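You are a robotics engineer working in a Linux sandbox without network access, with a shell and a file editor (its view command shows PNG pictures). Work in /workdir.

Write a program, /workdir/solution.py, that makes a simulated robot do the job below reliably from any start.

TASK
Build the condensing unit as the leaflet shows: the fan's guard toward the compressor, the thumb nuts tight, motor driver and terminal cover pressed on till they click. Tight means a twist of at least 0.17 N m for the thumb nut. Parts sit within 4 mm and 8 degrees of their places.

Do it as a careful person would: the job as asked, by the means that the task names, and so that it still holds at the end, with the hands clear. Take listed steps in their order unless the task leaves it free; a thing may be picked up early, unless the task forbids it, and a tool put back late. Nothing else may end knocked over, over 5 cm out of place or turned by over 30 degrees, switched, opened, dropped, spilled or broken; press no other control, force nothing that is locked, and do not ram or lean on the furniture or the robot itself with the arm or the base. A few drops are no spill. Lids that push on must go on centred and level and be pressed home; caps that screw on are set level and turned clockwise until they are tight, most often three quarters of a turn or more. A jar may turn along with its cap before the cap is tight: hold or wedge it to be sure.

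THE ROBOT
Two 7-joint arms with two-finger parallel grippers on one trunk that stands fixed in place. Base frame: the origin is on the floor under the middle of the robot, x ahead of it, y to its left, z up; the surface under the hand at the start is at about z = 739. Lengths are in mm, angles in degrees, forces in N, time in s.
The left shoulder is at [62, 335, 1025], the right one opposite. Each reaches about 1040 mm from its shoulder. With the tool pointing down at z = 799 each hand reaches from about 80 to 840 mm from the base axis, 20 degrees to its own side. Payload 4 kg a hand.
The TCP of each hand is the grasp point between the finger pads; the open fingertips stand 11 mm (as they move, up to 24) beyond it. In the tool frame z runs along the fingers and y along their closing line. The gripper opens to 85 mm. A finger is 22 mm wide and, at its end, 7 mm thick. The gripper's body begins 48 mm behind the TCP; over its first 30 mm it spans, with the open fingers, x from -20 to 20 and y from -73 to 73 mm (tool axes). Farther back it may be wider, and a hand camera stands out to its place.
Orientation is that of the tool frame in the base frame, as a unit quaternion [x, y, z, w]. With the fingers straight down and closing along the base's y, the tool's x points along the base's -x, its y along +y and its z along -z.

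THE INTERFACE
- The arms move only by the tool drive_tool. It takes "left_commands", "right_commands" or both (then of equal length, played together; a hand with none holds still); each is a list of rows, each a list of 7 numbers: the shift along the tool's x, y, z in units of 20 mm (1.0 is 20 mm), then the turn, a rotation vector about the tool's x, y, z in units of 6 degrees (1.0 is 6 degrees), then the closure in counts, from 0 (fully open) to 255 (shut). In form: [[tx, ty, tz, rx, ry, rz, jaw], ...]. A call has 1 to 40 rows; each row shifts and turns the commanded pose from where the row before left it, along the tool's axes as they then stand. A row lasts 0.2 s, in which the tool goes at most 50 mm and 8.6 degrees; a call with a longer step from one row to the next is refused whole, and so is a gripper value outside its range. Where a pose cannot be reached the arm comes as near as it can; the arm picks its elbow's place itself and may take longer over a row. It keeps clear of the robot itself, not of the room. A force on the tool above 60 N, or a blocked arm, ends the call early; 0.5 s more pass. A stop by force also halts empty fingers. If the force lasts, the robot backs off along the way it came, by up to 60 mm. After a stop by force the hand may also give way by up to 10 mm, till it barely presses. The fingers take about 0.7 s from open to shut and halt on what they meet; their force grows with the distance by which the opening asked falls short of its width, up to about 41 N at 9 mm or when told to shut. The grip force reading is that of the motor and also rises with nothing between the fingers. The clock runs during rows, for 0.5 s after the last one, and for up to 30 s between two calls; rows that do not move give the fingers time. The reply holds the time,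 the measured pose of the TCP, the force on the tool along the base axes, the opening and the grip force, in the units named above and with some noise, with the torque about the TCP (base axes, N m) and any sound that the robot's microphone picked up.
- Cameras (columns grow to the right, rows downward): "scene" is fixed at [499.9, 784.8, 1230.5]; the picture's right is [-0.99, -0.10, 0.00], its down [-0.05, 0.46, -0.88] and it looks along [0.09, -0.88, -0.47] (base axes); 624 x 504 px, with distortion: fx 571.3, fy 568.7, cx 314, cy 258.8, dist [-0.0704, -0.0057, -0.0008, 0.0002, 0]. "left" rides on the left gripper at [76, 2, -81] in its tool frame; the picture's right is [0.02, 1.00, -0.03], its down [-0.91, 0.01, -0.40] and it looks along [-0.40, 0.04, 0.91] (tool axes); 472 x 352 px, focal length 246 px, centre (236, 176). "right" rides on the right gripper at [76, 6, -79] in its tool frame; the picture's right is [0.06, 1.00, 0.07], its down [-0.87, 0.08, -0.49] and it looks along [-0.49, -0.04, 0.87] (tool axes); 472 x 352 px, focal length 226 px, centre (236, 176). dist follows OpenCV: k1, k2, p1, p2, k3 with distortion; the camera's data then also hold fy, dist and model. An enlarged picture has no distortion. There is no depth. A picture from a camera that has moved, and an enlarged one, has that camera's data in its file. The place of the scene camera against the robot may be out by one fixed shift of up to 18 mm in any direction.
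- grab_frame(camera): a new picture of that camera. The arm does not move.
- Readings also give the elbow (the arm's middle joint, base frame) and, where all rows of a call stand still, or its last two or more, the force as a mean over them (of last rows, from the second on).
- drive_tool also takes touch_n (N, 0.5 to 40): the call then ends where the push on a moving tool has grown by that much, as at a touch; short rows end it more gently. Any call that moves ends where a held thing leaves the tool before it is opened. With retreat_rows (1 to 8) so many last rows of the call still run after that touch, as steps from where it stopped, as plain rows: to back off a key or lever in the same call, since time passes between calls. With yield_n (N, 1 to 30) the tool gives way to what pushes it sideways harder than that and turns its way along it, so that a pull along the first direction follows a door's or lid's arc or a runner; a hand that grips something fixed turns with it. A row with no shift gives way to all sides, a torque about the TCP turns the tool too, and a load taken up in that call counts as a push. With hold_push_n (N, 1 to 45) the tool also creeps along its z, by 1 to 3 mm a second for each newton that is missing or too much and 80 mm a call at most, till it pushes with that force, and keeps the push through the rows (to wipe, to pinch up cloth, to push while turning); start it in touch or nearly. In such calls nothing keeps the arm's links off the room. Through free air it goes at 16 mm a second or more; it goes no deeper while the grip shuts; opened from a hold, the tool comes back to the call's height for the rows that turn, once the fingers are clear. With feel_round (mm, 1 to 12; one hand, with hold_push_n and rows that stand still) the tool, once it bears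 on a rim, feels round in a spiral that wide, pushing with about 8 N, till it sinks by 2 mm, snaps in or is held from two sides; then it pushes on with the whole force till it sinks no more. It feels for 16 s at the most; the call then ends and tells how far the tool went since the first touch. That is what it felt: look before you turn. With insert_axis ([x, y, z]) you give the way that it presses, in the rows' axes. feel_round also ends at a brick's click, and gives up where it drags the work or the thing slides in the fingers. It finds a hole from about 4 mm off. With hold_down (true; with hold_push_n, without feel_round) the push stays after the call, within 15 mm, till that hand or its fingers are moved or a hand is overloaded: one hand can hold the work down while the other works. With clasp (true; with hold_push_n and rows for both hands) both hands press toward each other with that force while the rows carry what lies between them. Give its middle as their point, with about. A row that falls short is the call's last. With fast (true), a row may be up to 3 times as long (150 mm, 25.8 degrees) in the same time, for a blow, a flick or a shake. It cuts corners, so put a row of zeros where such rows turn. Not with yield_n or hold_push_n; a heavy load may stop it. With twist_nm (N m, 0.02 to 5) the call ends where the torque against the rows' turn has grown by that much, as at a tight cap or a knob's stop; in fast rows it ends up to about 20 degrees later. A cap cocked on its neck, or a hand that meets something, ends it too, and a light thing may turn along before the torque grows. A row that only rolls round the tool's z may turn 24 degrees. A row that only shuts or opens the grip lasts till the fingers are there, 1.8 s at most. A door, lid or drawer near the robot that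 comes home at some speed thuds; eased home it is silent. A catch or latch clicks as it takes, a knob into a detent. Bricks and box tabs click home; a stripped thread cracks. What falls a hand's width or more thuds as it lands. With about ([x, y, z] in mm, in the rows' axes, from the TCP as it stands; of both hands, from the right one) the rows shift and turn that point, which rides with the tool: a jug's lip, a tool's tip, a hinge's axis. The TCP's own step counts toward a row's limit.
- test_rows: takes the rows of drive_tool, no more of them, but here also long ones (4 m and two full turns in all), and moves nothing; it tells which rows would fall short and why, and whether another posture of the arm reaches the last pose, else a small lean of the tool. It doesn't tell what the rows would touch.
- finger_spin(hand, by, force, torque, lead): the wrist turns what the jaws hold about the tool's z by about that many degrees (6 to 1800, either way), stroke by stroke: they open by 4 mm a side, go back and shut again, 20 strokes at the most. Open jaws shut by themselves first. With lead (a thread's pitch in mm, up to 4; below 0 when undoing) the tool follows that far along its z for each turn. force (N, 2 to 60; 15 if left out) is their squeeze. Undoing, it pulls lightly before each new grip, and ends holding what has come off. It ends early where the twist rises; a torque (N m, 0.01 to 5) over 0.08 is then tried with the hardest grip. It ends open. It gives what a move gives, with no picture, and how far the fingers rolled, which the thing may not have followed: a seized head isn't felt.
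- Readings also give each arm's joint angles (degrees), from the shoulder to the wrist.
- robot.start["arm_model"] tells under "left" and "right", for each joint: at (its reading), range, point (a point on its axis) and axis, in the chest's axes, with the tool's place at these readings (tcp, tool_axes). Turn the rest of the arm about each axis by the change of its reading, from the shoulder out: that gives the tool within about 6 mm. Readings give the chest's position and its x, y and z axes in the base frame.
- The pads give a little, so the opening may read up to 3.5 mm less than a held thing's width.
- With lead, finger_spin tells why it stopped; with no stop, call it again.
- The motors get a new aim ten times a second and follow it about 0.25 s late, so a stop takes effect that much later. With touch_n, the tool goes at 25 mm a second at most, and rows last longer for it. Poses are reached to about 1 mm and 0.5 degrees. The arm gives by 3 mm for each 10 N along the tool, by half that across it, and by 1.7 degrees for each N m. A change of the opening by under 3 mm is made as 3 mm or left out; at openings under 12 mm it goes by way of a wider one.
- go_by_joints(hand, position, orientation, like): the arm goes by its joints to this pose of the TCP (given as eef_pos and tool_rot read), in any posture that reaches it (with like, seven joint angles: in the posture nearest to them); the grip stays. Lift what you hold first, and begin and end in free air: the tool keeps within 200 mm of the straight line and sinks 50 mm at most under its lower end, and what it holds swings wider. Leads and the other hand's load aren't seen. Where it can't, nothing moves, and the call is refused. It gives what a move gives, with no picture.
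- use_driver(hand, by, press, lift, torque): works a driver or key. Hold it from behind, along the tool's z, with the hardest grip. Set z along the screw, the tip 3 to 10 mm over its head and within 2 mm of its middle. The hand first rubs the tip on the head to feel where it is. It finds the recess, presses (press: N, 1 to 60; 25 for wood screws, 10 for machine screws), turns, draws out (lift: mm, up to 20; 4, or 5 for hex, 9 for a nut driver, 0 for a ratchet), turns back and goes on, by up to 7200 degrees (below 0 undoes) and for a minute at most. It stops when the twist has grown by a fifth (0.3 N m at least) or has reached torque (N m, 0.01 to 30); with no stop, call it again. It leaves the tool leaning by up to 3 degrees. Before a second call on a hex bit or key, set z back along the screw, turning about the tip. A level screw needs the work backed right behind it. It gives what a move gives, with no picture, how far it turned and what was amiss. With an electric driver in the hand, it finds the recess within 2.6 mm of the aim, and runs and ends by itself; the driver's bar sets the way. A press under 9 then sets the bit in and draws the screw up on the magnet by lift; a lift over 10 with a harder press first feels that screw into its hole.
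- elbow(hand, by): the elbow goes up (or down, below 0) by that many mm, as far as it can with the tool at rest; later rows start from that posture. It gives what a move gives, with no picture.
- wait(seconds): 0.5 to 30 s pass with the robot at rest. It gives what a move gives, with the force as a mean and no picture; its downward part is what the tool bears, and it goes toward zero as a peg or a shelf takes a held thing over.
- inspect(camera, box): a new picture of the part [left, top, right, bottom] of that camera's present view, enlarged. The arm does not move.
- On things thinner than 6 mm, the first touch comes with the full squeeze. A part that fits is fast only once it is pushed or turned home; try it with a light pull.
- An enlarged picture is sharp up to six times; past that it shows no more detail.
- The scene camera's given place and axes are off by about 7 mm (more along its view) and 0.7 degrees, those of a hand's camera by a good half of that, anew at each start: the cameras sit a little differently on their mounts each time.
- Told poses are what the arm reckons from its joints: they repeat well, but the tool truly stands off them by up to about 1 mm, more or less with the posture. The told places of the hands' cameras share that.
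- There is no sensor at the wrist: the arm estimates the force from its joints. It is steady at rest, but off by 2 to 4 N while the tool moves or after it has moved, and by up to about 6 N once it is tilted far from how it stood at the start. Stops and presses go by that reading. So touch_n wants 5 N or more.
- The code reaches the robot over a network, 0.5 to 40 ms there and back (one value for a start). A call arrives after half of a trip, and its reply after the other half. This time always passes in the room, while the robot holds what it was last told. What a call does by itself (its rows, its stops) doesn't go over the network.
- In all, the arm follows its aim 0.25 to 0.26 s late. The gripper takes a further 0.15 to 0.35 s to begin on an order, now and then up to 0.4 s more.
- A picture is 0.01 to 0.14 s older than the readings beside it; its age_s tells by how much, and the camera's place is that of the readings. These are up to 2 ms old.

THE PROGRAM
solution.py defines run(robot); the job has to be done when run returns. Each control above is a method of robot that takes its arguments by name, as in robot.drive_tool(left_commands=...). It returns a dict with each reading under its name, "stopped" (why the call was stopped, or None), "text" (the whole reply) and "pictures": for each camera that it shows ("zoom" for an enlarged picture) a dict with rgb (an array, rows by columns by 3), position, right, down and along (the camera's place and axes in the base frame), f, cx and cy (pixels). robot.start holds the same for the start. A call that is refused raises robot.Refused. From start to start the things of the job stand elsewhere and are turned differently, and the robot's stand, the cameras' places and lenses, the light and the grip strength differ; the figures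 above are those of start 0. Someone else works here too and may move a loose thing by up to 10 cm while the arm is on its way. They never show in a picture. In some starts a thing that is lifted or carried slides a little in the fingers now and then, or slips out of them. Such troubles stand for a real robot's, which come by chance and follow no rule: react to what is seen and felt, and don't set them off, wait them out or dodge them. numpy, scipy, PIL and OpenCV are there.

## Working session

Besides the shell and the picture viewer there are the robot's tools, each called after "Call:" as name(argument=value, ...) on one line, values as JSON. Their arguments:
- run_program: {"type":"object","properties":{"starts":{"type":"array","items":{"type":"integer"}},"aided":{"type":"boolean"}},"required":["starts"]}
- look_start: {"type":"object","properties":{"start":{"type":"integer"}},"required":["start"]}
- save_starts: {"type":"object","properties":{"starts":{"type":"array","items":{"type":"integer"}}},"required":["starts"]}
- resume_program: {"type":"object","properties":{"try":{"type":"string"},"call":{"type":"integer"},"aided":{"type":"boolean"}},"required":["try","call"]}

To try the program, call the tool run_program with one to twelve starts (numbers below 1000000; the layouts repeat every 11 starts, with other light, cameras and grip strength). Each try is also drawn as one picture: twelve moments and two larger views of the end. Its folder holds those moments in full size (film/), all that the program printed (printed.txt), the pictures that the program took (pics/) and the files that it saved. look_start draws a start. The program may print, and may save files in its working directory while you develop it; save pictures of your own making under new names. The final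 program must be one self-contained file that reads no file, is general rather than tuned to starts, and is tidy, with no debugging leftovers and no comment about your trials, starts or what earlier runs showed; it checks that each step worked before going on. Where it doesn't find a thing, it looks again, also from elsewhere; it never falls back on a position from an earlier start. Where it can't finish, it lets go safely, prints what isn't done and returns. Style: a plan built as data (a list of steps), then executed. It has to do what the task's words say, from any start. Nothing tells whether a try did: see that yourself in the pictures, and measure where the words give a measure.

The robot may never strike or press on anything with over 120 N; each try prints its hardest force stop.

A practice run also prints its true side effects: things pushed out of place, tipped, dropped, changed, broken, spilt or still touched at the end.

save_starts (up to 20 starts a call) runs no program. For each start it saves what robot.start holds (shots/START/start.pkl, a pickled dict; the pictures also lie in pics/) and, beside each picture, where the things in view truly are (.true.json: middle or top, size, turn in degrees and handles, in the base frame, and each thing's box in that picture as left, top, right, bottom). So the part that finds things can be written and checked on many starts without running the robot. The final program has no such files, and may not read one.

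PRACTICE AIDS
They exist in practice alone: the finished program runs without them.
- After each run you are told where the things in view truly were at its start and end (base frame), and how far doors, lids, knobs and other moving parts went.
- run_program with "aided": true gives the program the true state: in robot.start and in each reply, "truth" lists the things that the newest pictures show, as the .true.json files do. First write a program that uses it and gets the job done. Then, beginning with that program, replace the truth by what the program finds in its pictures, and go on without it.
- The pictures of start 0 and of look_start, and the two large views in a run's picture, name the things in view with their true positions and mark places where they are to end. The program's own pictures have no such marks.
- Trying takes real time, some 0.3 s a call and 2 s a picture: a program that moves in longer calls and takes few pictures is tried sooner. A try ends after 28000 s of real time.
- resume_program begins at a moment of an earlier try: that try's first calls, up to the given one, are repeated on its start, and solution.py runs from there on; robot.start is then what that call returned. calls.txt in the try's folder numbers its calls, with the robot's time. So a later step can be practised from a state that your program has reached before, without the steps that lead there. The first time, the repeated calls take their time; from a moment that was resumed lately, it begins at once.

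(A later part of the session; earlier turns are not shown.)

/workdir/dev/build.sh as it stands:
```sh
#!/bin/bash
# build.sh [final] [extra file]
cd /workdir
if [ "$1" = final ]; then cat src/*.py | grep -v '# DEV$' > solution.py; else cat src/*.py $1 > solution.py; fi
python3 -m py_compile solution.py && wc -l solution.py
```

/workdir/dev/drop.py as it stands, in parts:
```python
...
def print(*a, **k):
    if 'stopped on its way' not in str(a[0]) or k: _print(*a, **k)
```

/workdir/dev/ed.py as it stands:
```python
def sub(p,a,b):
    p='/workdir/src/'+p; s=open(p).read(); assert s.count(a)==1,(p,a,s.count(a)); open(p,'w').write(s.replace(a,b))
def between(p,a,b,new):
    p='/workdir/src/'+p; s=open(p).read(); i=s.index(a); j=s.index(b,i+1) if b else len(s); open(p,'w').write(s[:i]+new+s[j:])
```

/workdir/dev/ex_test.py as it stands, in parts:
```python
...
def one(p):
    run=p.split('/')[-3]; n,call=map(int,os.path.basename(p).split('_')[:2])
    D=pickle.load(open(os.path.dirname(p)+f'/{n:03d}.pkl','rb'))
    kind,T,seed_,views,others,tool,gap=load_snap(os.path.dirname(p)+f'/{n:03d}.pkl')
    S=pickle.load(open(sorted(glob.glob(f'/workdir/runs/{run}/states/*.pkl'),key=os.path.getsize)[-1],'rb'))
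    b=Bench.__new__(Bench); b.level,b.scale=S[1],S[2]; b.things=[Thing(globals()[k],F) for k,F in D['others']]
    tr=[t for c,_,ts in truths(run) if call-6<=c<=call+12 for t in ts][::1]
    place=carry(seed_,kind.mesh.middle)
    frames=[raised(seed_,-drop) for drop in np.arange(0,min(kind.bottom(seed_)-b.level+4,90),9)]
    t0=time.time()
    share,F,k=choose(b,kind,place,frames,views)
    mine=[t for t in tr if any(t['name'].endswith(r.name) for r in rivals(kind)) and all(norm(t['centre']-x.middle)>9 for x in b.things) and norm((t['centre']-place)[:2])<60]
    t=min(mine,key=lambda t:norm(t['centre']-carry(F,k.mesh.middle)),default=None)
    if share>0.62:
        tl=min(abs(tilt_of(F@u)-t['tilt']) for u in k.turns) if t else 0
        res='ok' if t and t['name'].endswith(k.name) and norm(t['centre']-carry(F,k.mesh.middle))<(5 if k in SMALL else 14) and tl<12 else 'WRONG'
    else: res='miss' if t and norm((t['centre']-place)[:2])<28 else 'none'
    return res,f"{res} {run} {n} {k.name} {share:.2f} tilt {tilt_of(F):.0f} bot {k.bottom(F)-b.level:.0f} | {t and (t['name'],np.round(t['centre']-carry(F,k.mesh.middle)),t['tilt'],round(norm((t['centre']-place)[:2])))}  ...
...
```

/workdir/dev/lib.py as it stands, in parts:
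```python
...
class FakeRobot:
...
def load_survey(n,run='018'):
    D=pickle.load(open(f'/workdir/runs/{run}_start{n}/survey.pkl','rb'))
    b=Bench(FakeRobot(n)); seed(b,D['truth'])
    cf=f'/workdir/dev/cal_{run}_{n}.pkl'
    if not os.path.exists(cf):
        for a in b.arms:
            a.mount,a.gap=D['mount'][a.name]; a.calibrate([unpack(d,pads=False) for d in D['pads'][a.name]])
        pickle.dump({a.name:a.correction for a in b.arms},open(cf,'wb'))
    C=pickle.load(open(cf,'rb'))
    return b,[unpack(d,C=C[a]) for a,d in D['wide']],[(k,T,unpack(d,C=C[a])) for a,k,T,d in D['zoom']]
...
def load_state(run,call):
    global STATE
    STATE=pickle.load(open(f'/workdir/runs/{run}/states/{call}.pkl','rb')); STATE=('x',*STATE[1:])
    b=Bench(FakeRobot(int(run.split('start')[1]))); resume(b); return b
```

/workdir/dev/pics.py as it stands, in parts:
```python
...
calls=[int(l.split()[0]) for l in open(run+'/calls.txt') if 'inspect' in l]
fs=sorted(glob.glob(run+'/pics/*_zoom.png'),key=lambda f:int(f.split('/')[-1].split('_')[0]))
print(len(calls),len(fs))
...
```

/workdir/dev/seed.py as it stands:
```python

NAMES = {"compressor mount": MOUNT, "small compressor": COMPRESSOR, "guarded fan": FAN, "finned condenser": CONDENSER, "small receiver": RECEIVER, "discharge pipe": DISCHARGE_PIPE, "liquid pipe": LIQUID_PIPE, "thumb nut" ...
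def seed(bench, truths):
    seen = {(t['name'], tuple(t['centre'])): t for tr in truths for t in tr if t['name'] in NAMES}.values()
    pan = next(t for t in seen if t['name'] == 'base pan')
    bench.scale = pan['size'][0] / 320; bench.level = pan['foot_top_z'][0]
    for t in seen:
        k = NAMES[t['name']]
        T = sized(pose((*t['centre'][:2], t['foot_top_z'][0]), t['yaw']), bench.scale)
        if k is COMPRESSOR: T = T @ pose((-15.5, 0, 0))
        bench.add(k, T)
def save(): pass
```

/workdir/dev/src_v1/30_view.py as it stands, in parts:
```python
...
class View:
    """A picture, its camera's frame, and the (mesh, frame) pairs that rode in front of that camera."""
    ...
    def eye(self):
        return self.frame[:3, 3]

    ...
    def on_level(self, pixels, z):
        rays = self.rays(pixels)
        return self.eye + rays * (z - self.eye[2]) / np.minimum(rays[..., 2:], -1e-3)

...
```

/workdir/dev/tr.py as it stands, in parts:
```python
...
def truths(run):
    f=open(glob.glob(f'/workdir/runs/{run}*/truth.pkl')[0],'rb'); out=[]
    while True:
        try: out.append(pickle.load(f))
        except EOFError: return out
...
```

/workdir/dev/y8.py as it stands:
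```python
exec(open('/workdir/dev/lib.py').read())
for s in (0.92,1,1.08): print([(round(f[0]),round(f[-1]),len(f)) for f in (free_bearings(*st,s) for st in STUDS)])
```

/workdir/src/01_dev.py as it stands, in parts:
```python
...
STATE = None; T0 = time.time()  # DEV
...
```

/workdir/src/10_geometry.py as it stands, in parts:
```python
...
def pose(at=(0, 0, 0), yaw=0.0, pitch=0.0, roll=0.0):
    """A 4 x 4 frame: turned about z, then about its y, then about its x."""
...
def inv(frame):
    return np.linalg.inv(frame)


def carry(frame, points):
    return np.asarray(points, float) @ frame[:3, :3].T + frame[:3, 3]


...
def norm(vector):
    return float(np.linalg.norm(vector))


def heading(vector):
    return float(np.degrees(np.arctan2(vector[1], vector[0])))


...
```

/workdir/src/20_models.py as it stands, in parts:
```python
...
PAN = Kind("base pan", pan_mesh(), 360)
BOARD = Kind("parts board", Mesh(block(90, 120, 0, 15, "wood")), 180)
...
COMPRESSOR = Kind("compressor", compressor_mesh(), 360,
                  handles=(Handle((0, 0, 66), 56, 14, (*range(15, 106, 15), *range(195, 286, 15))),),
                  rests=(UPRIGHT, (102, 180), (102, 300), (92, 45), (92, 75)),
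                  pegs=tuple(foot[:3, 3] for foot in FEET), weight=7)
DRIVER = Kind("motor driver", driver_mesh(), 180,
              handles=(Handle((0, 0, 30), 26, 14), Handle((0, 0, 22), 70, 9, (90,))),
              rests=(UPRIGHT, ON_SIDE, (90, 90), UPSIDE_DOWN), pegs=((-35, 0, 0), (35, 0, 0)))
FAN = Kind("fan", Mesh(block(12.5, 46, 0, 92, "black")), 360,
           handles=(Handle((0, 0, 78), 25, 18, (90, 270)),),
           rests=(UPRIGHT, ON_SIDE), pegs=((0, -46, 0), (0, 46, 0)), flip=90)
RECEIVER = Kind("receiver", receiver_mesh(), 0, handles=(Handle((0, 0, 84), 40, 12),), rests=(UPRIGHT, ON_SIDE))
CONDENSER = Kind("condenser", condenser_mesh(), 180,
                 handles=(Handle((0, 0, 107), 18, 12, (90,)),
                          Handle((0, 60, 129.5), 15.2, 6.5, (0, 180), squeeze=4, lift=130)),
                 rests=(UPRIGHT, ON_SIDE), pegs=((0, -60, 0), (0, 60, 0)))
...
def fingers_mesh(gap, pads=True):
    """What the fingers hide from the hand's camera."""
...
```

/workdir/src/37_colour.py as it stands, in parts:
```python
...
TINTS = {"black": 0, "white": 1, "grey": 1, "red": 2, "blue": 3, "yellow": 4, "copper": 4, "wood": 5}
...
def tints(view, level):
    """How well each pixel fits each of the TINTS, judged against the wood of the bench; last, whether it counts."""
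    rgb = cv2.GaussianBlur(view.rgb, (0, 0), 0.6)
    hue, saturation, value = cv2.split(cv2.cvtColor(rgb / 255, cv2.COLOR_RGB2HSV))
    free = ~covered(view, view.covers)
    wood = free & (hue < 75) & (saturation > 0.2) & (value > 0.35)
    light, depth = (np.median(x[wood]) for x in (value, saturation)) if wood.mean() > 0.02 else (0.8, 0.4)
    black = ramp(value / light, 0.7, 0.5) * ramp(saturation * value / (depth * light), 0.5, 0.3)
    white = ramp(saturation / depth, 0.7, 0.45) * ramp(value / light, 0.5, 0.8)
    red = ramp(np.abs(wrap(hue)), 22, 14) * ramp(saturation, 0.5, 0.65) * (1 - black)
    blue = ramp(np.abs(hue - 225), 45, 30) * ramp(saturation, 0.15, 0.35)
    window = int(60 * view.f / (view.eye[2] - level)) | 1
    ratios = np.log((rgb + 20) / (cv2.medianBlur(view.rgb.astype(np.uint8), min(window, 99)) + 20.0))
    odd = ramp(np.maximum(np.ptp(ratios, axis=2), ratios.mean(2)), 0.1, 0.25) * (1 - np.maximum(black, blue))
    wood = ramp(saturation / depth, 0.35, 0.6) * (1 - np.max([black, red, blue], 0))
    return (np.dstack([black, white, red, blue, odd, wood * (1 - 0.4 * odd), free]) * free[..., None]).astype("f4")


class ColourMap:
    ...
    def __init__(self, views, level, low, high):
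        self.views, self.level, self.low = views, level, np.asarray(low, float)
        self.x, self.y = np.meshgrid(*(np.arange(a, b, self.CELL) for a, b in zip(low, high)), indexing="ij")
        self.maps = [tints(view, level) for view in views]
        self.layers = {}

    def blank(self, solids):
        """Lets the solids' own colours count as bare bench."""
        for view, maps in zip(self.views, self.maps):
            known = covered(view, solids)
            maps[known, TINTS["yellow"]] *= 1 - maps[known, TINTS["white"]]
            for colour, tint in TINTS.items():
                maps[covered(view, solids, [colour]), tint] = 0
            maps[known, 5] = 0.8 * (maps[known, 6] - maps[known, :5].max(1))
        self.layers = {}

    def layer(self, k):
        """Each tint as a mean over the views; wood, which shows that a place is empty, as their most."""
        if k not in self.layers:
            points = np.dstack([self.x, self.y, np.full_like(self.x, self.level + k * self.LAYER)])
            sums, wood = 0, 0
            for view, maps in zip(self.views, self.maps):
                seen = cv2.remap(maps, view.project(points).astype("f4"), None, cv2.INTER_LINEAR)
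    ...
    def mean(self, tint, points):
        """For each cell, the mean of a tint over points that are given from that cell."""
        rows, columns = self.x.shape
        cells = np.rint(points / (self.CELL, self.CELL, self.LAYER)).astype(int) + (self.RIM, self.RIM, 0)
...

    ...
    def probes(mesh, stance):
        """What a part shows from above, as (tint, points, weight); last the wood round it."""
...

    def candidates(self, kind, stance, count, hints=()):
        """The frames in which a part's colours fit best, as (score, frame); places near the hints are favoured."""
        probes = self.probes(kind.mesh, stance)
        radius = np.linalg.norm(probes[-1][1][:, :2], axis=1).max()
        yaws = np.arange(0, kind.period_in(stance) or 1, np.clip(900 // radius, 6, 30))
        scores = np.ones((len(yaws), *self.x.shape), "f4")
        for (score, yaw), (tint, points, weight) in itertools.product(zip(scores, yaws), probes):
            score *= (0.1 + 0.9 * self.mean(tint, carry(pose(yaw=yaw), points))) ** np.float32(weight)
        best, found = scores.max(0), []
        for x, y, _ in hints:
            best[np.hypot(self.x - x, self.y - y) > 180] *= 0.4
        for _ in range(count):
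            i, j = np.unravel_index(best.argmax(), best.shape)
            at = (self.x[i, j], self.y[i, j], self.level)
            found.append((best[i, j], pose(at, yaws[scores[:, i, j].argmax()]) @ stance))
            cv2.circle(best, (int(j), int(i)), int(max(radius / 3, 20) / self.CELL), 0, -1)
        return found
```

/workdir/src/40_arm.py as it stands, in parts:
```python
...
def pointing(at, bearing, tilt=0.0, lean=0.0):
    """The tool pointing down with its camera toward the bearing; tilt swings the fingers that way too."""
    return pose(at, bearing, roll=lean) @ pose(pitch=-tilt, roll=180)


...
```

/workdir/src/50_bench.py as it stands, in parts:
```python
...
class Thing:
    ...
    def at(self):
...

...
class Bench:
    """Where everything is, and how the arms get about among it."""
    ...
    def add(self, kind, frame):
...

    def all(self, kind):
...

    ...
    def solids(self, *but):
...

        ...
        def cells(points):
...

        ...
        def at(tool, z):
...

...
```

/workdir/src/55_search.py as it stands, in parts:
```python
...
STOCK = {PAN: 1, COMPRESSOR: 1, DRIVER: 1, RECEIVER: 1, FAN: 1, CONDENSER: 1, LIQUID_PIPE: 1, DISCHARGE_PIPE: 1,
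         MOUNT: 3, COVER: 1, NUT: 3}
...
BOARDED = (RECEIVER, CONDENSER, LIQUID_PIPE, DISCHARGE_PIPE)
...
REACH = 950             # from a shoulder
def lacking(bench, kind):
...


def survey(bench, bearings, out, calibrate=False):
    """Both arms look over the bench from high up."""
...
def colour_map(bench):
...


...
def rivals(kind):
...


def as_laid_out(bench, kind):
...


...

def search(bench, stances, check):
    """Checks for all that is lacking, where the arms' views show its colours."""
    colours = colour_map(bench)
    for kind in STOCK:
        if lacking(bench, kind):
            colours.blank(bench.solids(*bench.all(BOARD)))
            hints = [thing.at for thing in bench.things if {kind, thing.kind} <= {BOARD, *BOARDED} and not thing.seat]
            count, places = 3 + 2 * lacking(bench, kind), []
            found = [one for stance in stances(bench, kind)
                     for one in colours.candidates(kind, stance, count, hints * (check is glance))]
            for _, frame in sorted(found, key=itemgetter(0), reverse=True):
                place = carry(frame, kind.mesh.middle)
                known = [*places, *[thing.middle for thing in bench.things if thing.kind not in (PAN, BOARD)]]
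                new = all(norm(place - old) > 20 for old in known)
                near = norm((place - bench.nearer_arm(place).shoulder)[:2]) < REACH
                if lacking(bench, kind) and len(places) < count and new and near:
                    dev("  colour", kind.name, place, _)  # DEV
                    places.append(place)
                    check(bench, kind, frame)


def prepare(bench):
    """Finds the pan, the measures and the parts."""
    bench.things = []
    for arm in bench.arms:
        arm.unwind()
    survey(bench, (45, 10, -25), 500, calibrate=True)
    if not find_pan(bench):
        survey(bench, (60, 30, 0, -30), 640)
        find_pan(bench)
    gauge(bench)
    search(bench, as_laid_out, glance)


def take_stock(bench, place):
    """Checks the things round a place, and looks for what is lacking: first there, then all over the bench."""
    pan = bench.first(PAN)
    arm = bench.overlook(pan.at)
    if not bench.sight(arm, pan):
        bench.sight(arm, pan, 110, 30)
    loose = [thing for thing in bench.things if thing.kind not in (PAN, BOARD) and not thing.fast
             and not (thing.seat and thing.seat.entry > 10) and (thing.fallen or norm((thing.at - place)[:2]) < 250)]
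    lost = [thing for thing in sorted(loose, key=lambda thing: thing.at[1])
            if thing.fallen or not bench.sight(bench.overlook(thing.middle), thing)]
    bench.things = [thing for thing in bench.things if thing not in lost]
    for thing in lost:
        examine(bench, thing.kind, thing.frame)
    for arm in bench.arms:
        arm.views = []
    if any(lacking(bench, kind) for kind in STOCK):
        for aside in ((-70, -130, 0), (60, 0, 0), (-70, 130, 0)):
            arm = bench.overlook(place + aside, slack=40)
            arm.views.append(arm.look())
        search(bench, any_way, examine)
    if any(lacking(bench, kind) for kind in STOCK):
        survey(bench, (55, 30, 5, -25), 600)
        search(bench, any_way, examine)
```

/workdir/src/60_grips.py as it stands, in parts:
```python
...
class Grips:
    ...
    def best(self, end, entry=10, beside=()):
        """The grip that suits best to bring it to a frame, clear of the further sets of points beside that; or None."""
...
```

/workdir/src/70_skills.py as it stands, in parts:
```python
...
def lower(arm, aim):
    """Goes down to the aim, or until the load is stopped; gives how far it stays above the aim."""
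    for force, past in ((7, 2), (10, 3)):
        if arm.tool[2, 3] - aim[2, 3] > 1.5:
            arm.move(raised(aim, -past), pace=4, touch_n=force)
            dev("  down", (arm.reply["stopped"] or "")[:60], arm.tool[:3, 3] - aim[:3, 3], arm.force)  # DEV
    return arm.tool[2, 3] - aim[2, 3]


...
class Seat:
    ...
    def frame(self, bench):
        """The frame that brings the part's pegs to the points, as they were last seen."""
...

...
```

```bash
cd /workdir && head -3 runs/032_start202/log.txt | cut -c1-300; for r in 019_start3 021_start14 023_start3 024_start100 032_start200; do echo $r; ls runs/$r | tr '\n' ' '; ls runs/$r/states 2>/dev/null | sort -n | head -3 | tr '\n' ' '; grep -c . runs/$r/dev.txt; ls runs/$r/pics | wc -l; done; sed -n 5,9p runs/021_start14/log.txt | cut -c1-200
```

```text
1 grab_frame {'camera': 'left'} ['taken']
2 grab_frame {'camera': 'right'} ['taken']
3 go_by_joints {'hand': 'left', 'position': [390.1, 459.9, 1024.8], 'like': [-21.501434324047914, 8.067561254975896, 0.0, 101.84476124781362, -9.151713702897145e-15, 70.08767749721048, 1.5014343240479184], 'orientation': [0.9848077530122081, 0.17364817766693036, 1.0632884247878858e-17, 6.03020831250
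019_start3
calls.txt dev.txt film film.png log.txt pics printed.txt snaps solution.py states 2.pkl 85.pkl 101.pkl 48
124
021_start14
calls.txt dev.txt film film.png log.txt pics printed.txt snaps solution.py states truth.pkl 2.pkl 71.pkl 88.pkl 181
266
023_start3
calls.txt dev.txt film film.png log.txt pics printed.txt snaps solution.py states truth.pkl 2.pkl 71.pkl 81.pkl 543
750
024_start100
calls.txt film film.png pics printed.txt solution.py 682
032_start200
calls.txt dev.txt film film.png log.txt pics printed.txt snaps solution.py states truth.pkl 2.pkl 74.pkl 89.pkl 273
430
5 drive_tool {'left_commands': 20} 19.2 [413.0, 684.5, 1094.1] [-0.4, -0.6, 0.3] [0.0, -0.18, -0.08] 85.2 0.1 [-37.2, 1.9, 8.6, 107.8, -1.6, 32.8, 1.8] []
6 inspect {'camera': 'left', 'box': [0, 0, 472, 352]} 
7 inspect {'camera': 'left', 'box': [51, 185, 245, 330]} 
8 inspect {'camera': 'left', 'box': [265, 182, 465, 332]} 
9 drive_tool {'left_commands': 18} 23.4 [553.5, 416.5, 1094.3] [0.9, -0.4, 0.7] [0.14, 0.02, 0.18] 85.2 0.1 [-17.7, 2.2, -8.3, 107.9, 2.3, 31.6, -2.3] []grep: runs/024_start100/dev.txt: No such file or directory
```

```bash
cd /workdir && cat > dev/search_test.py <<'E'
exec(open('/workdir/dev/lib.py').read())
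import re
dev=lambda *a:None
def load(run):
    d=f'/workdir/runs/{run}'
    calls=sorted(int(os.path.basename(f)[:-4]) for f in glob.glob(d+'/states/*.pkl'))
    b=load_state(run,calls[1])
    true=[(t.kind,t.frame) for t in b.things]
    if os.path.exists(d+'/truth.pkl'):
        f=open(d+'/truth.pkl','rb'); tr=[]
        while True:
            c,_,t=pickle.load(f)
            if c>45: break
            tr.append(t)
        seen={}
        for t in [x for y in tr for x in y if x['name'] in NAMES]: seen[t['name'],tuple(np.round(np.array(t['centre'])/15))]=t
        b2=Bench(FakeRobot(0)); seed(b2,[list(seen.values())])
        for t in b2.things:
            if not any(k is t.kind and norm(F[:2,3]-t.at[:2])<25 for k,F in true) and t.kind is not COMPRESSOR: true.append((t.kind,t.frame))
    L=[l for l in open(d+'/log.txt')]
    fs=sorted(glob.glob(d+'/pics/*_zoom.png'),key=lambda f:int(f.split('/')[-1].split('_')[0]))
    last=max(int(l[1:l.index(']')]) for l in open(d+'/dev.txt') if ' gauge ' in l)
    panc=[int(l[1:l.index(']')]) for l in open(d+'/dev.txt') if '] pan ' in l]
    k=0; mount={}; pos=None; full={'left':0,'right':0}
    for a in b.arms: a.views=[]
    for l in L:
        n=int(l.split()[0])
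        if n>last: break
        if ' drive_tool ' in l: pos=eval(re.search(r'\} [\d.]+ (\[.*?\])',l).group(1))
        if ' inspect ' in l:
            a=b.arms[0 if "'left'" in l else 1]
            if ('[0, 0, 472, 352]' in l and n<panc[0]) or n>panc[-1]:
                j=json.load(open(fs[k][:-3]+'json')); j['rgb']=cv2.imread(fs[k])[:,:,::-1]
                v=View(j)
                if a.name not in mount: mount[a.name]=inv(pointing(pos,45*a.side,38))@v.frame
                a.views.append(View(j,a.correction,[(fingers_mesh(85),v.frame@inv(mount[a.name]))]))
            k+=1
    b.things=[t for t in b.things if t.kind is PAN]
    return b,true
runs=[os.path.basename(r) for p in sys.argv[1:] for r in sorted(glob.glob('/workdir/runs/'+p))]
for run in runs:
    b,true=load(run); false=[]; t0=time.time()
    def glance(bench,kind,frame):
        for k,F in true:
            if k in rivals(kind) and norm((carry(F,k.mesh.middle)-carry(frame,kind.mesh.middle))[:2])<22 and not any(t.frame is F for t in bench.things):
                bench.add(k,F)
                if k is CONDENSER: [bench.add(k,F) for k,F in true if k is BOARD]
                return
        false.append((kind.name[:5],*[int(x) for x in frame[:2,3]]))
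    search(b,as_laid_out,glance)
    print(run,len(true),'missing',[(k.name,lacking(b,k)) for k in STOCK if lacking(b,k)],'false',false,round(time.time()-t0),flush=True)
E
(python3 dev/search_test.py '032*' '021*' > /tmp/a.txt 2>&1 & python3 dev/search_test.py '019*' > /tmp/b.txt 2>&1; wait); cat /tmp/a.txt /tmp/b.txt | cut -c1-260
```

```text
032_start200 16 missing [] false [] 6
032_start201 16 missing [] false [] 5
032_start202 16 missing [('fan', 1)] false [('fan', 895, 650), ('thumb', 775, 300)] 5
032_start203 16 missing [('thumb nut', 2)] false [('termi', 755, 280), ('termi', 875, 625), ('thumb', 755, 280), ('thumb', 875, 630), ('thumb', 875, 655), ('thumb', 880, 675), ('thumb', 880, 700), ('thumb', 885, 735)] 5
Traceback (most recent call last):
  File "/workdir/dev/search_test.py", line 42, in <module>
    b,true=load(run); false=[]; t0=time.time()
           ~~~~^^^^^
  File "/workdir/dev/search_test.py", line 7, in load
    b=load_state(run,calls[1])
  File "<string>", line 66, in load_state
  File "/workdir/src/01_dev.py", line 36, in resume
    name, bench.level, bench.scale, bench.ground, things, arms = STATE  # DEV
    ^^^^^^^^^^^^^^^^^^^^^^^^^^^^^^^^^^^^^^^^^^^^^^^^^^^^^^^^^^
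ValueError: not enough values to unpack (expected 6, got 5)
Traceback (most recent call last):
  File "/workdir/dev/search_test.py", line 42, in <module>
    b,true=load(run); false=[]; t0=time.time()
           ~~~~^^^^^
  File "/workdir/dev/search_test.py", line 7, in load
    b=load_state(run,calls[1])
  File "<string>", line 66, in load_state
  File "/workdir/src/01_dev.py", line 36, in resume
    name, bench.level, bench.scale, bench.ground, things, arms = STATE  # DEV
    ^^^^^^^^^^^^^^^^^^^^^^^^^^^^^^^^^^^^^^^^^^^^^^^^^^^^^^^^^^
ValueError: not enough values to unpack (expected 6, got 5)
```

```bash
cd /workdir && cat src/00_head.py && python3 - <<'E'
exec(open('dev/ed.py').read())
s=open('dev/lib.py').read()
s=s.replace("STATE=('x',*STATE[1:])\n","STATE=('x',*STATE[1:])\n    if len(STATE)==5: STATE=(*STATE[:3],[],*STATE[3:])\n")
open('dev/lib.py','w').write(s)
sub('37_colour.py','''        self.layers = {}

    def blank(''','''        self.layers = {}
        self.top = self.bench_top()

    def bench_top(self):
        """The cells that lie within the outline of the wide patches of wood."""
        wood = (self.mean(TINTS["wood"], np.zeros((1, 3))) > 0.5).astype(np.uint8)
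        _, patches, stats, _ = cv2.connectedComponentsWithStats(cv2.erode(wood, np.ones((7, 7), np.uint8)))
        areas = np.r_[0, stats[1:, cv2.CC_STAT_AREA]]
        inside = cv2.findNonZero((areas > areas.max() / 8)[patches].astype(np.uint8))
        if inside is None:
            return np.ones_like(wood)
        return cv2.fillConvexPoly(np.zeros_like(wood), cv2.convexHull(inside), 1)

    def near(self, places, radius):
        """The cells that lie near any of the places."""
        return np.any([np.hypot(self.x - x, self.y - y) < radius for x, y, _ in places], axis=0)

    def blank(''')
sub('37_colour.py','''    def candidates(self, kind, stance, count, hints=()):
        """The frames in which a part's colours fit best, as (score, frame); places near the hints are favoured."""''','''    def candidates(self, kind, stance, count, odds=1.0):
        """The frames in which a part's colours fit best, as (score, frame); the odds weigh the cells."""''')
sub('37_colour.py','''        best, found = scores.max(0), []
        for x, y, _ in hints:
            best[np.hypot(self.x - x, self.y - y) > 180] *= 0.4
''','''        best, found = (scores.max(0) * self.top * odds).astype("f4"), []
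''')
between('55_search.py','def search(','def prepare(','''def search(bench, stances, check):
    """Checks for all that is lacking, where the arms' views show its colours."""
    colours = colour_map(bench)
    for kind in STOCK:
        if lacking(bench, kind):
            colours.blank(bench.solids(*bench.all(BOARD)))
            taken = [thing.middle for thing in bench.things if thing.kind not in (PAN, BOARD)]
            odds = colours.near([arm.shoulder for arm in bench.arms], REACH) * (1.0 - colours.near(taken, 15))
            if kind in BOARDED and check is glance:
                odds *= 0.4 + 0.6 * colours.near([thing.at for thing in bench.things if thing.kind in BOARDED], 180)
            count, places = 4 + 2 * lacking(bench, kind), []
            found = [one for stance in stances(bench, kind) for one in colours.candidates(kind, stance, count, odds)]
            for score, frame in sorted(found, key=itemgetter(0), reverse=True):
                place = carry(frame, kind.mesh.middle)
                new = all(norm(place - old) > 20 for old in [*places, *[thing.middle for thing in bench.all(kind)]])
                if lacking(bench, kind) and len(places) < count and score > 0 and new:
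                    dev("  colour", kind.name, place, score)  # DEV
                    places.append(place)
                    check(bench, kind, frame)


''')
E
grep -n "def between" -A6 dev/ed.py; sed -n '/^def search/,/^def take_stock/p' src/55_search.py | tail -22
(python3 dev/search_test.py '032*' '021*' > /tmp/a.txt 2>&1 & python3 dev/search_test.py '019*' > /tmp/b.txt 2>&1; wait); cat /tmp/a.txt /tmp/b.txt | cut -c1-260
```

```text
"""Builds the condensing unit of the leaflet with two arms and their hand cameras.

Every part has a mesh, which is fitted to the edges in enlarged pictures: on the bench, in the hand and in its seat.
PLAN lists the steps; each one is checked by sight, touch or sound before the next begins.
Lengths are in mm and angles in degrees. Meshes and seats are drawn at one nominal size and scaled to what is seen.
"""
import itertools
import re
from collections import Counter
from contextlib import suppress
from dataclasses import dataclass
from functools import lru_cache, partial
from operator import itemgetter

import cv2
import numpy as np
from scipy.spatial import cKDTree
from scipy.spatial.transform import Rotation

UP = np.array([0.0, 0.0, 1.0])


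class Trouble(Exception):
    """A step did not go as it should."""
3:def between(p,a,b,new):
4-    p='/workdir/src/'+p; s=open(p).read(); i=s.index(a); j=s.index(b,i+1) if b else len(s); open(p,'w').write(s[:i]+new+s[j:])
                place = carry(frame, kind.mesh.middle)
                new = all(norm(place - old) > 20 for old in [*places, *[thing.middle for thing in bench.all(kind)]])
                if lacking(bench, kind) and len(places) < count and score > 0 and new:
                    dev("  colour", kind.name, place, score)  # DEV
                    places.append(place)
                    check(bench, kind, frame)


def prepare(bench):
    """Finds the pan, the measures and the parts."""
    bench.things = []
    for arm in bench.arms:
        arm.unwind()
    survey(bench, (45, 10, -25), 500, calibrate=True)
    if not find_pan(bench):
        survey(bench, (60, 30, 0, -30), 640)
        find_pan(bench)
    gauge(bench)
    search(bench, as_laid_out, glance)


def take_stock(bench, place):
032_start200 16 missing [] false [] 6
032_start201 16 missing [] false [] 5
032_start202 16 missing [] false [('fan', 895, 650), ('fan', 960, -620), ('fan', 920, 650)] 6
032_start203 16 missing [('thumb nut', 2)] false [('termi', 875, 625), ('thumb', 875, 630), ('thumb', 875, 655), ('thumb', 880, 675), ('thumb', 880, 700), ('thumb', 885, 735), ('thumb', 885, 765), ('thumb', 890, 785), ('thumb', 755, 265), ('thumb', 530, 575)] 
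Traceback (most recent call last):
  File "/workdir/dev/search_test.py", line 42, in <module>
    b,true=load(run); false=[]; t0=time.time()
           ~~~~^^^^^
  File "/workdir/dev/search_test.py", line 7, in load
    b=load_state(run,calls[1])
  File "<string>", line 67, in load_state
  File "/workdir/src/01_dev.py", line 38, in resume
    for a, (c, o, l, h) in zip(bench.arms, arms): a.correction, a.opening, a.load, a.hold = c, o, None if l is None else bench.things[l], h  # DEV
           ^^^^^^^^^^^^
ValueError: not enough values to unpack (expected 4, got 2)
Traceback (most recent call last):
  File "/workdir/dev/search_test.py", line 42, in <module>
    b,true=load(run); false=[]; t0=time.time()
           ~~~~^^^^^
  File "/workdir/dev/search_test.py", line 7, in load
    b=load_state(run,calls[1])
  File "<string>", line 67, in load_state
  File "/workdir/src/01_dev.py", line 38, in resume
    for a, (c, o, l, h) in zip(bench.arms, arms): a.correction, a.opening, a.load, a.hold = c, o, None if l is None else bench.things[l], h  # DEV
           ^^^^^^^^^^^^
ValueError: not enough values to unpack (expected 4, got 2)
```

```bash
cd /workdir && python3 - <<'E'
s=open('dev/lib.py').read()
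s=s.replace("STATE=(*STATE[:3],[],*STATE[3:])\n","STATE=(*STATE[:3],[],STATE[3],[(*a,None,np.eye(4))[:4] for a in STATE[4]])\n")
open('dev/lib.py','w').write(s)
E
cat > /tmp/t.py <<'E'
import sys; sys.argv=['x']
exec(open('/workdir/dev/search_test.py').read())
ims=[]
for run in ['032_start202','032_start203']:
    b,true=load(run); c=colour_map(b)
    w=c.mean(5,np.zeros((1,3))); k=c.mean(0,np.array([[0,0,50.]]))
    im=(np.dstack([c.top*0.5,w,k])*255).astype(np.uint8)[::-1,::-1]
    ims.append(cv2.resize(im,None,fx=2.5,fy=2.5,interpolation=0))
cv2.imwrite('/workdir/view/s.png',np.vstack(ims)); print('ok')
E
python3 /tmp/t.py
```

```text
ok
```

View /workdir/view/s.png

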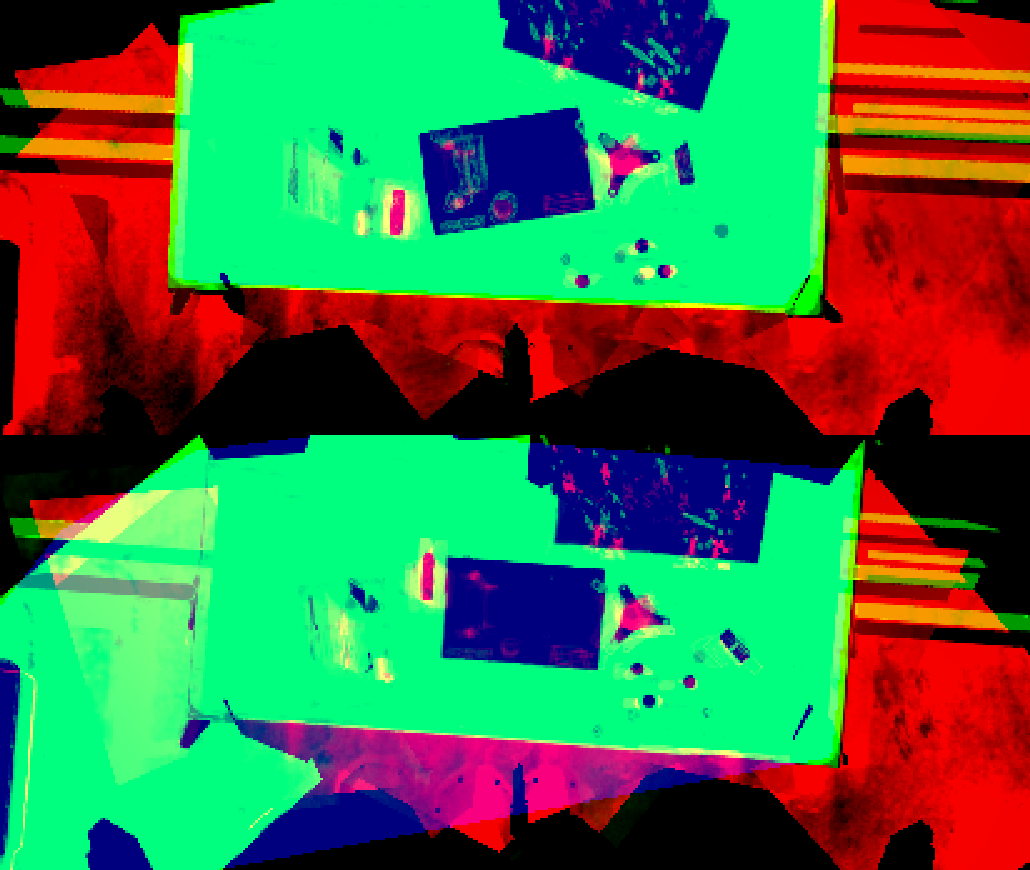

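```bash
cd /workdir && python3 - <<'E'
exec(open('dev/ed.py').read())
sub('37_colour.py','''    wood = free & (hue < 75) & (saturation > 0.2) & (value > 0.35)
''','''    chroma = saturation * value * (free & (hue < 75) & (saturation > 0.2) & (value > 0.35))
    wood = chroma > 0.5 * np.percentile(chroma, 95)
''')
sub('37_colour.py','''        """The cells that lie within the outline of the wide patches of wood."""''','''        """How surely each cell lies within the outline of the wide patches of wood."""''')
sub('37_colour.py','''            return np.ones_like(wood)
        return cv2.fillConvexPoly(np.zeros_like(wood), cv2.convexHull(inside), 1)''','''            return 1.0
        return cv2.blur(cv2.fillConvexPoly(np.zeros_like(wood), cv2.convexHull(inside), 255), (9, 9)) / 255''')
E
python3 /tmp/t.py; (python3 dev/search_test.py '032*' '021*' > /tmp/a.txt 2>&1 & python3 dev/search_test.py '019*' > /tmp/b.txt 2>&1; wait); cat /tmp/a.txt /tmp/b.txt | cut -c1-260
```

```text
ok
032_start200 16 missing [] false [] 6
032_start201 16 missing [] false [] 7
032_start202 16 missing [] false [('fan', 965, -605), ('fan', 895, 640)] 7
032_start203 16 missing [] false [('thumb', 755, 265), ('thumb', 880, -85), ('thumb', 800, 265), ('thumb', 840, -480), ('thumb', 740, 290)] 6
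021_start11 16 missing [] false [('disch', 735, 195)] 6
021_start12 16 missing [] false [] 6
021_start13 16 missing [] false [] 6
021_start14 16 missing [] false [] 6
021_start15 16 missing [] false [('fan', 945, -600)] 6
021_start16 16 missing [] false [('disch', 780, 305), ('disch', 780, 245), ('disch', 735, 275)] 6
021_start17 16 missing [] false [] 6
021_start18 16 missing [] false [] 6
021_start19 16 missing [] false [('fan', 930, -635)] 6
021_start20 16 missing [] false [('motor', 860, 270), ('motor', 795, 495), ('disch', 475, 815)] 6
021_start21 16 missing [] false [] 6
019_start0 14 missing [('liquid pipe', 1), ('discharge pipe', 1)] false [('liqui', 635, 195), ('liqui', 655, 190), ('liqui', 620, 180), ('liqui', 730, 280), ('liqui', 715, 250), ('liqui', 665, 275), ('disch', 695, 315), ('disch', 735, 195), ('disch', 765, 185)
019_start1 14 missing [('liquid pipe', 1), ('discharge pipe', 1)] false [('liqui', 550, 450), ('liqui', 570, 440), ('liqui', 530, 445), ('liqui', 645, 500), ('liqui', 670, 510), ('liqui', 545, 430), ('disch', 705, 490), ('disch', 665, 425), ('disch', 640, 575)
019_start10 14 missing [('liquid pipe', 1), ('discharge pipe', 1)] false [('liqui', 665, 175), ('liqui', 645, 180), ('liqui', 685, 165), ('liqui', 785, 235), ('liqui', 770, 220), ('liqui', 755, 235), ('disch', 730, 310), ('disch', 825, 210), ('disch', 770, 305
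019_start2 14 missing [('liquid pipe', 1), ('discharge pipe', 1)] false [('liqui', 590, 245), ('liqui', 610, 240), ('liqui', 690, 295), ('liqui', 570, 240), ('liqui', 705, 310), ('liqui', 690, 325), ('disch', 665, 370), ('disch', 695, 215), ('disch', 730, 215)
019_start3 14 missing [('liquid pipe', 1), ('discharge pipe', 1)] false [('liqui', 615, 445), ('liqui', 605, 425), ('liqui', 705, 490), ('liqui', 635, 435), ('liqui', 715, 470), ('liqui', 595, 455), ('disch', 685, 555), ('disch', 655, 560), ('disch', 715, 550)
019_start4 14 missing [('liquid pipe', 1), ('discharge pipe', 1)] false [('liqui', 650, 305), ('liqui', 670, 300), ('liqui', 630, 300), ('liqui', 750, 435), ('liqui', 725, 435), ('liqui', 635, 320), ('disch', 710, 440), ('disch', 750, 440), ('disch', 675, 440)
019_start5 14 missing [('liquid pipe', 1), ('discharge pipe', 1)] false [('liqui', 630, 265), ('liqui', 720, 340), ('liqui', 650, 260), ('liqui', 725, 320), ('liqui', 625, 240), ('liqui', 660, 315), ('disch', 740, 295), ('disch', 780, 305), ('disch', 675, 400)
019_start6 14 missing [('liquid pipe', 1), ('discharge pipe', 1)] false [('liqui', 650, 260), ('liqui', 670, 255), ('liqui', 630, 255), ('liqui', 635, 275), ('liqui', 750, 315), ('liqui', 765, 355), ('disch', 790, 240), ('disch', 805, 270), ('disch', 715, 385)
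019_start7 14 missing [('liquid pipe', 1), ('discharge pipe', 1)] false [('conde', 655, 540), ('liqui', 605, 475), ('liqui', 620, 460), ('liqui', 585, 470), ('liqui', 600, 455), ('liqui', 590, 490), ('liqui', 710, 520), ('disch', 710, 585), ('disch', 675, 595)
019_start8 14 missing [('liquid pipe', 1), ('discharge pipe', 1)] false [('liqui', 640, 370), ('liqui', 740, 365), ('liqui', 655, 350), ('liqui', 620, 365), ('liqui', 625, 385), ('liqui', 705, 440), ('disch', 745, 445), ('disch', 725, 295), ('disch', 740, 265)
019_start9 14 missing [('liquid pipe', 1), ('discharge pipe', 1)] false [('motor', 860, 270), ('motor', 965, 610), ('liqui', 380, 760), ('liqui', 410, 870), ('liqui', 400, 765), ('liqui', 370, 740), ('liqui', 415, 895), ('liqui', 430, 875), ('disch', 385, 920)
```

```bash
cd /workdir && cat > /tmp/t.py <<'E'
import sys; sys.argv=['x']
exec(open('/workdir/dev/search_test.py').read())
ims=[]
for run in ['032_start202','021_start20','021_start19']:
    b,true=load(run); c=colour_map(b)
    w=c.mean(5,np.zeros((1,3))); k=c.mean(0,np.array([[0,0,50.]]))
    im=(np.dstack([c.top*0.5,w,k])*255).astype(np.uint8)[::-1,::-1]
    im=cv2.resize(im,(834,352),interpolation=0)
    ims.append(np.hstack([im,b.arms[0].views[1].rgb[:,:,::-1].astype(np.uint8)]))
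    F=[F for k,F in true if k is FAN][0]
    for k,G in true:
        if k in (COMPRESSOR,DRIVER,RECEIVER): b.add(k,G)
    c.blank(b.solids())
    i,j=np.rint((F[:2,3]-c.low)/5).astype(int)
    print(run,F[:3,3],[(t,round(w,2),round(float(c.mean(t,carry(pose(yaw=heading(F[:,0])),p))[i,j]),2)) for t,p,w in c.probes(FAN.mesh,as_laid_out(b,FAN)[0])])
    print([(round(float(s),2),f[:2,3]) for s,f in c.candidates(FAN,as_laid_out(b,FAN)[0],4)])
cv2.imwrite('/workdir/view/s.png',np.vstack(ims)); print('ok')
E
python3 /tmp/t.py
```

```text
032_start202 [671. 231. 737.] [(np.int64(0), np.float64(1.0), 0.91), (5, 1.5, 0.55)]
[(0.61, array([1000., -605.])), (0.59, array([ 975., -605.])), (0.56, array([895., 640.])), (0.56, array([670., 245.]))]
021_start20 [393.49 641.03 737.81] [(np.int64(0), np.float64(1.0), 0.83), (5, 1.5, 0.92)]
[(0.86, array([390., 635.])), (0.68, array([375., 620.])), (0.65, array([405., 655.])), (0.64, array([925., -15.]))]
021_start19 [792.81 213.02 733.83] [(np.int64(0), np.float64(1.0), 0.8), (5, 1.5, 0.65)]
[(0.65, array([ 930., -635.])), (0.62, array([790., 210.])), (0.6, array([ 950., -630.])), (0.57, array([ 910., -625.]))]
ok
```

View /workdir/view/s.png

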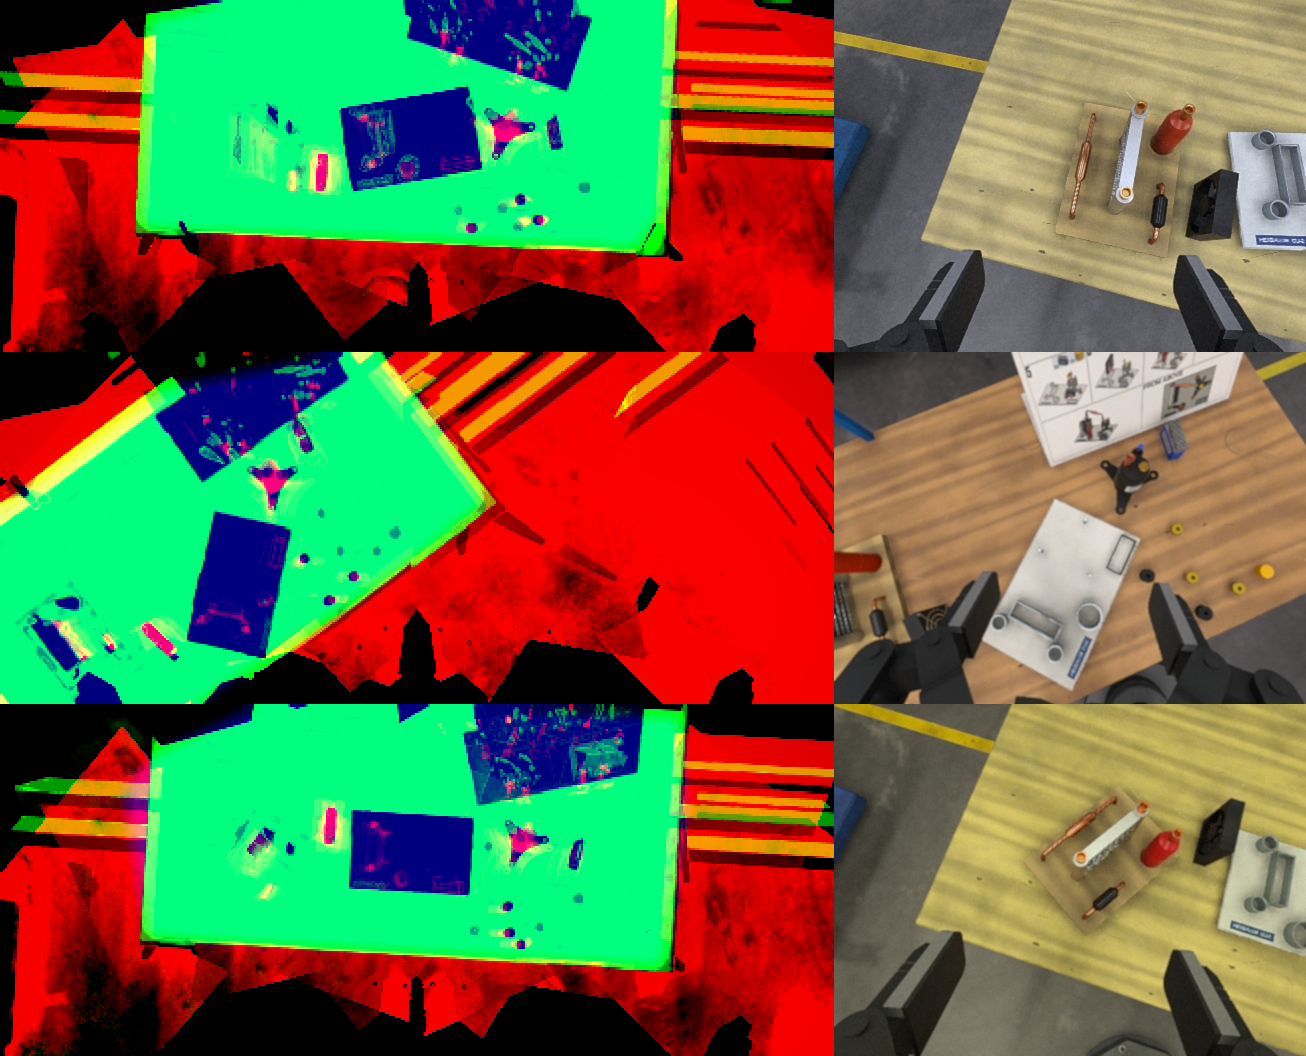

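```bash
cd /workdir && python3 - <<'E'
exec(open('dev/ed.py').read())
between('37_colour.py','        self.top = self.bench_top()','    def near(','''        self.trim()

    def trim(self):
        """Drops the pixels that lie off the bench, which is the outline of the wide patches of wood."""
        wood = (self.mean(TINTS["wood"], np.zeros((1, 3))) > 0.5).astype(np.uint8)
        _, patches, stats, _ = cv2.connectedComponentsWithStats(cv2.erode(wood, np.ones((7, 7), np.uint8)))
        areas = np.r_[0, stats[1:, cv2.CC_STAT_AREA]]
        if areas.any():
            outline = cv2.convexHull(cv2.findNonZero((areas > areas.max() / 8)[patches].astype(np.uint8)))
            top = cv2.fillConvexPoly(np.zeros_like(wood), outline, 1)
            for view, maps in zip(self.views, self.maps):
                points = view.on_level(np.dstack(np.meshgrid(*map(np.arange, view.size))), self.level)
                cells = (points[..., 1::-1] - self.low[::-1]) / self.CELL
                maps *= cv2.remap(top, cells.astype("f4"), None, cv2.INTER_NEAREST)[..., None]
        self.layers = {}

''')
sub('37_colour.py','(scores.max(0) * self.top * odds)','(scores.max(0) * odds)')
E
sed -i 's/c.top\*0.5/0*w/' /tmp/t.py; python3 /tmp/t.py; (python3 dev/search_test.py '032*' '023*' > /tmp/a.txt 2>&1 & python3 dev/search_test.py '021*' > /tmp/b.txt 2>&1; wait); cat /tmp/a.txt /tmp/b.txt | cut -c1-260
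```

```text
032_start202 [671. 231. 737.] [(np.int64(0), np.float64(1.0), 0.91), (5, 1.5, 0.55)]
[(0.56, array([670., 245.])), (0.53, array([675., 220.])), (0.51, array([640., 220.])), (0.49, array([705., 235.]))]
021_start20 [393.49 641.03 737.81] [(np.int64(0), np.float64(1.0), 0.83), (5, 1.5, 0.92)]
[(0.86, array([390., 635.])), (0.68, array([375., 620.])), (0.65, array([405., 655.])), (0.59, array([420., 675.]))]
021_start19 [792.81 213.02 733.83] [(np.int64(0), np.float64(1.0), 0.8), (5, 1.5, 0.65)]
[(0.62, array([790., 210.])), (0.55, array([825., 215.])), (0.51, array([755., 220.])), (0.49, array([765., 200.]))]
ok
032_start200 16 missing [] false [] 7
032_start201 16 missing [] false [] 7
032_start202 16 missing [] false [] 7
032_start203 16 missing [] false [('thumb', 755, 265), ('thumb', 880, -85), ('thumb', 800, 265), ('thumb', 840, -480), ('thumb', 740, 290)] 7
023_start0 16 missing [] false [] 7
023_start1 16 missing [] false [('disch', 705, 490), ('disch', 655, 440)] 7
023_start2 16 missing [] false [] 7
023_start3 16 missing [] false [] 7
023_start7 16 missing [] false [] 7
023_start9 16 missing [] false [('motor', 860, 270), ('disch', 385, 920), ('disch', 465, 825)] 6
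021_start11 16 missing [] false [('disch', 735, 195)] 7
021_start12 16 missing [] false [] 7
021_start13 16 missing [] false [] 7
021_start14 16 missing [] false [] 7
021_start15 16 missing [] false [] 7
021_start16 16 missing [] false [('disch', 780, 305), ('disch', 780, 245), ('disch', 735, 275)] 7
021_start17 16 missing [] false [] 7
021_start18 16 missing [] false [] 7
021_start19 16 missing [] false [] 6
021_start20 16 missing [] false [('motor', 860, 270), ('motor', 795, 495), ('disch', 475, 815)] 6
021_start21 16 missing [] false [] 6
```

```bash
cd /workdir && python3 - <<'E'
exec(open('dev/ed.py').read())
sub('55_search.py','''def prepare(bench):''','''def comb(bench):
    """Looks over the whole bench anew, if anything is lacking."""
    if any(lacking(bench, kind) for kind in STOCK):
        survey(bench, (55, 30, 5, -25), 600)
        search(bench, any_way, examine)


def prepare(bench):''')
sub('55_search.py','''    search(bench, as_laid_out, glance)
''','''    search(bench, as_laid_out, glance)
    comb(bench)
''')
s=open('src/55_search.py').read()
t='''    if any(lacking(bench, kind) for kind in STOCK):
        survey(bench, (55, 30, 5, -25), 600)
        search(bench, any_way, examine)
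'''
assert s.endswith(t)
open('src/55_search.py','w').write(s[:-len(t)]+'    comb(bench)\n')
sub('70_skills.py','if arm.tool[2, 3] - aim[2, 3] > 1.5:','if arm.tool[2, 3] - aim[2, 3] > 1.5 and arm.grips:')
E
dev/build.sh
```

```text
2110 solution.py
```

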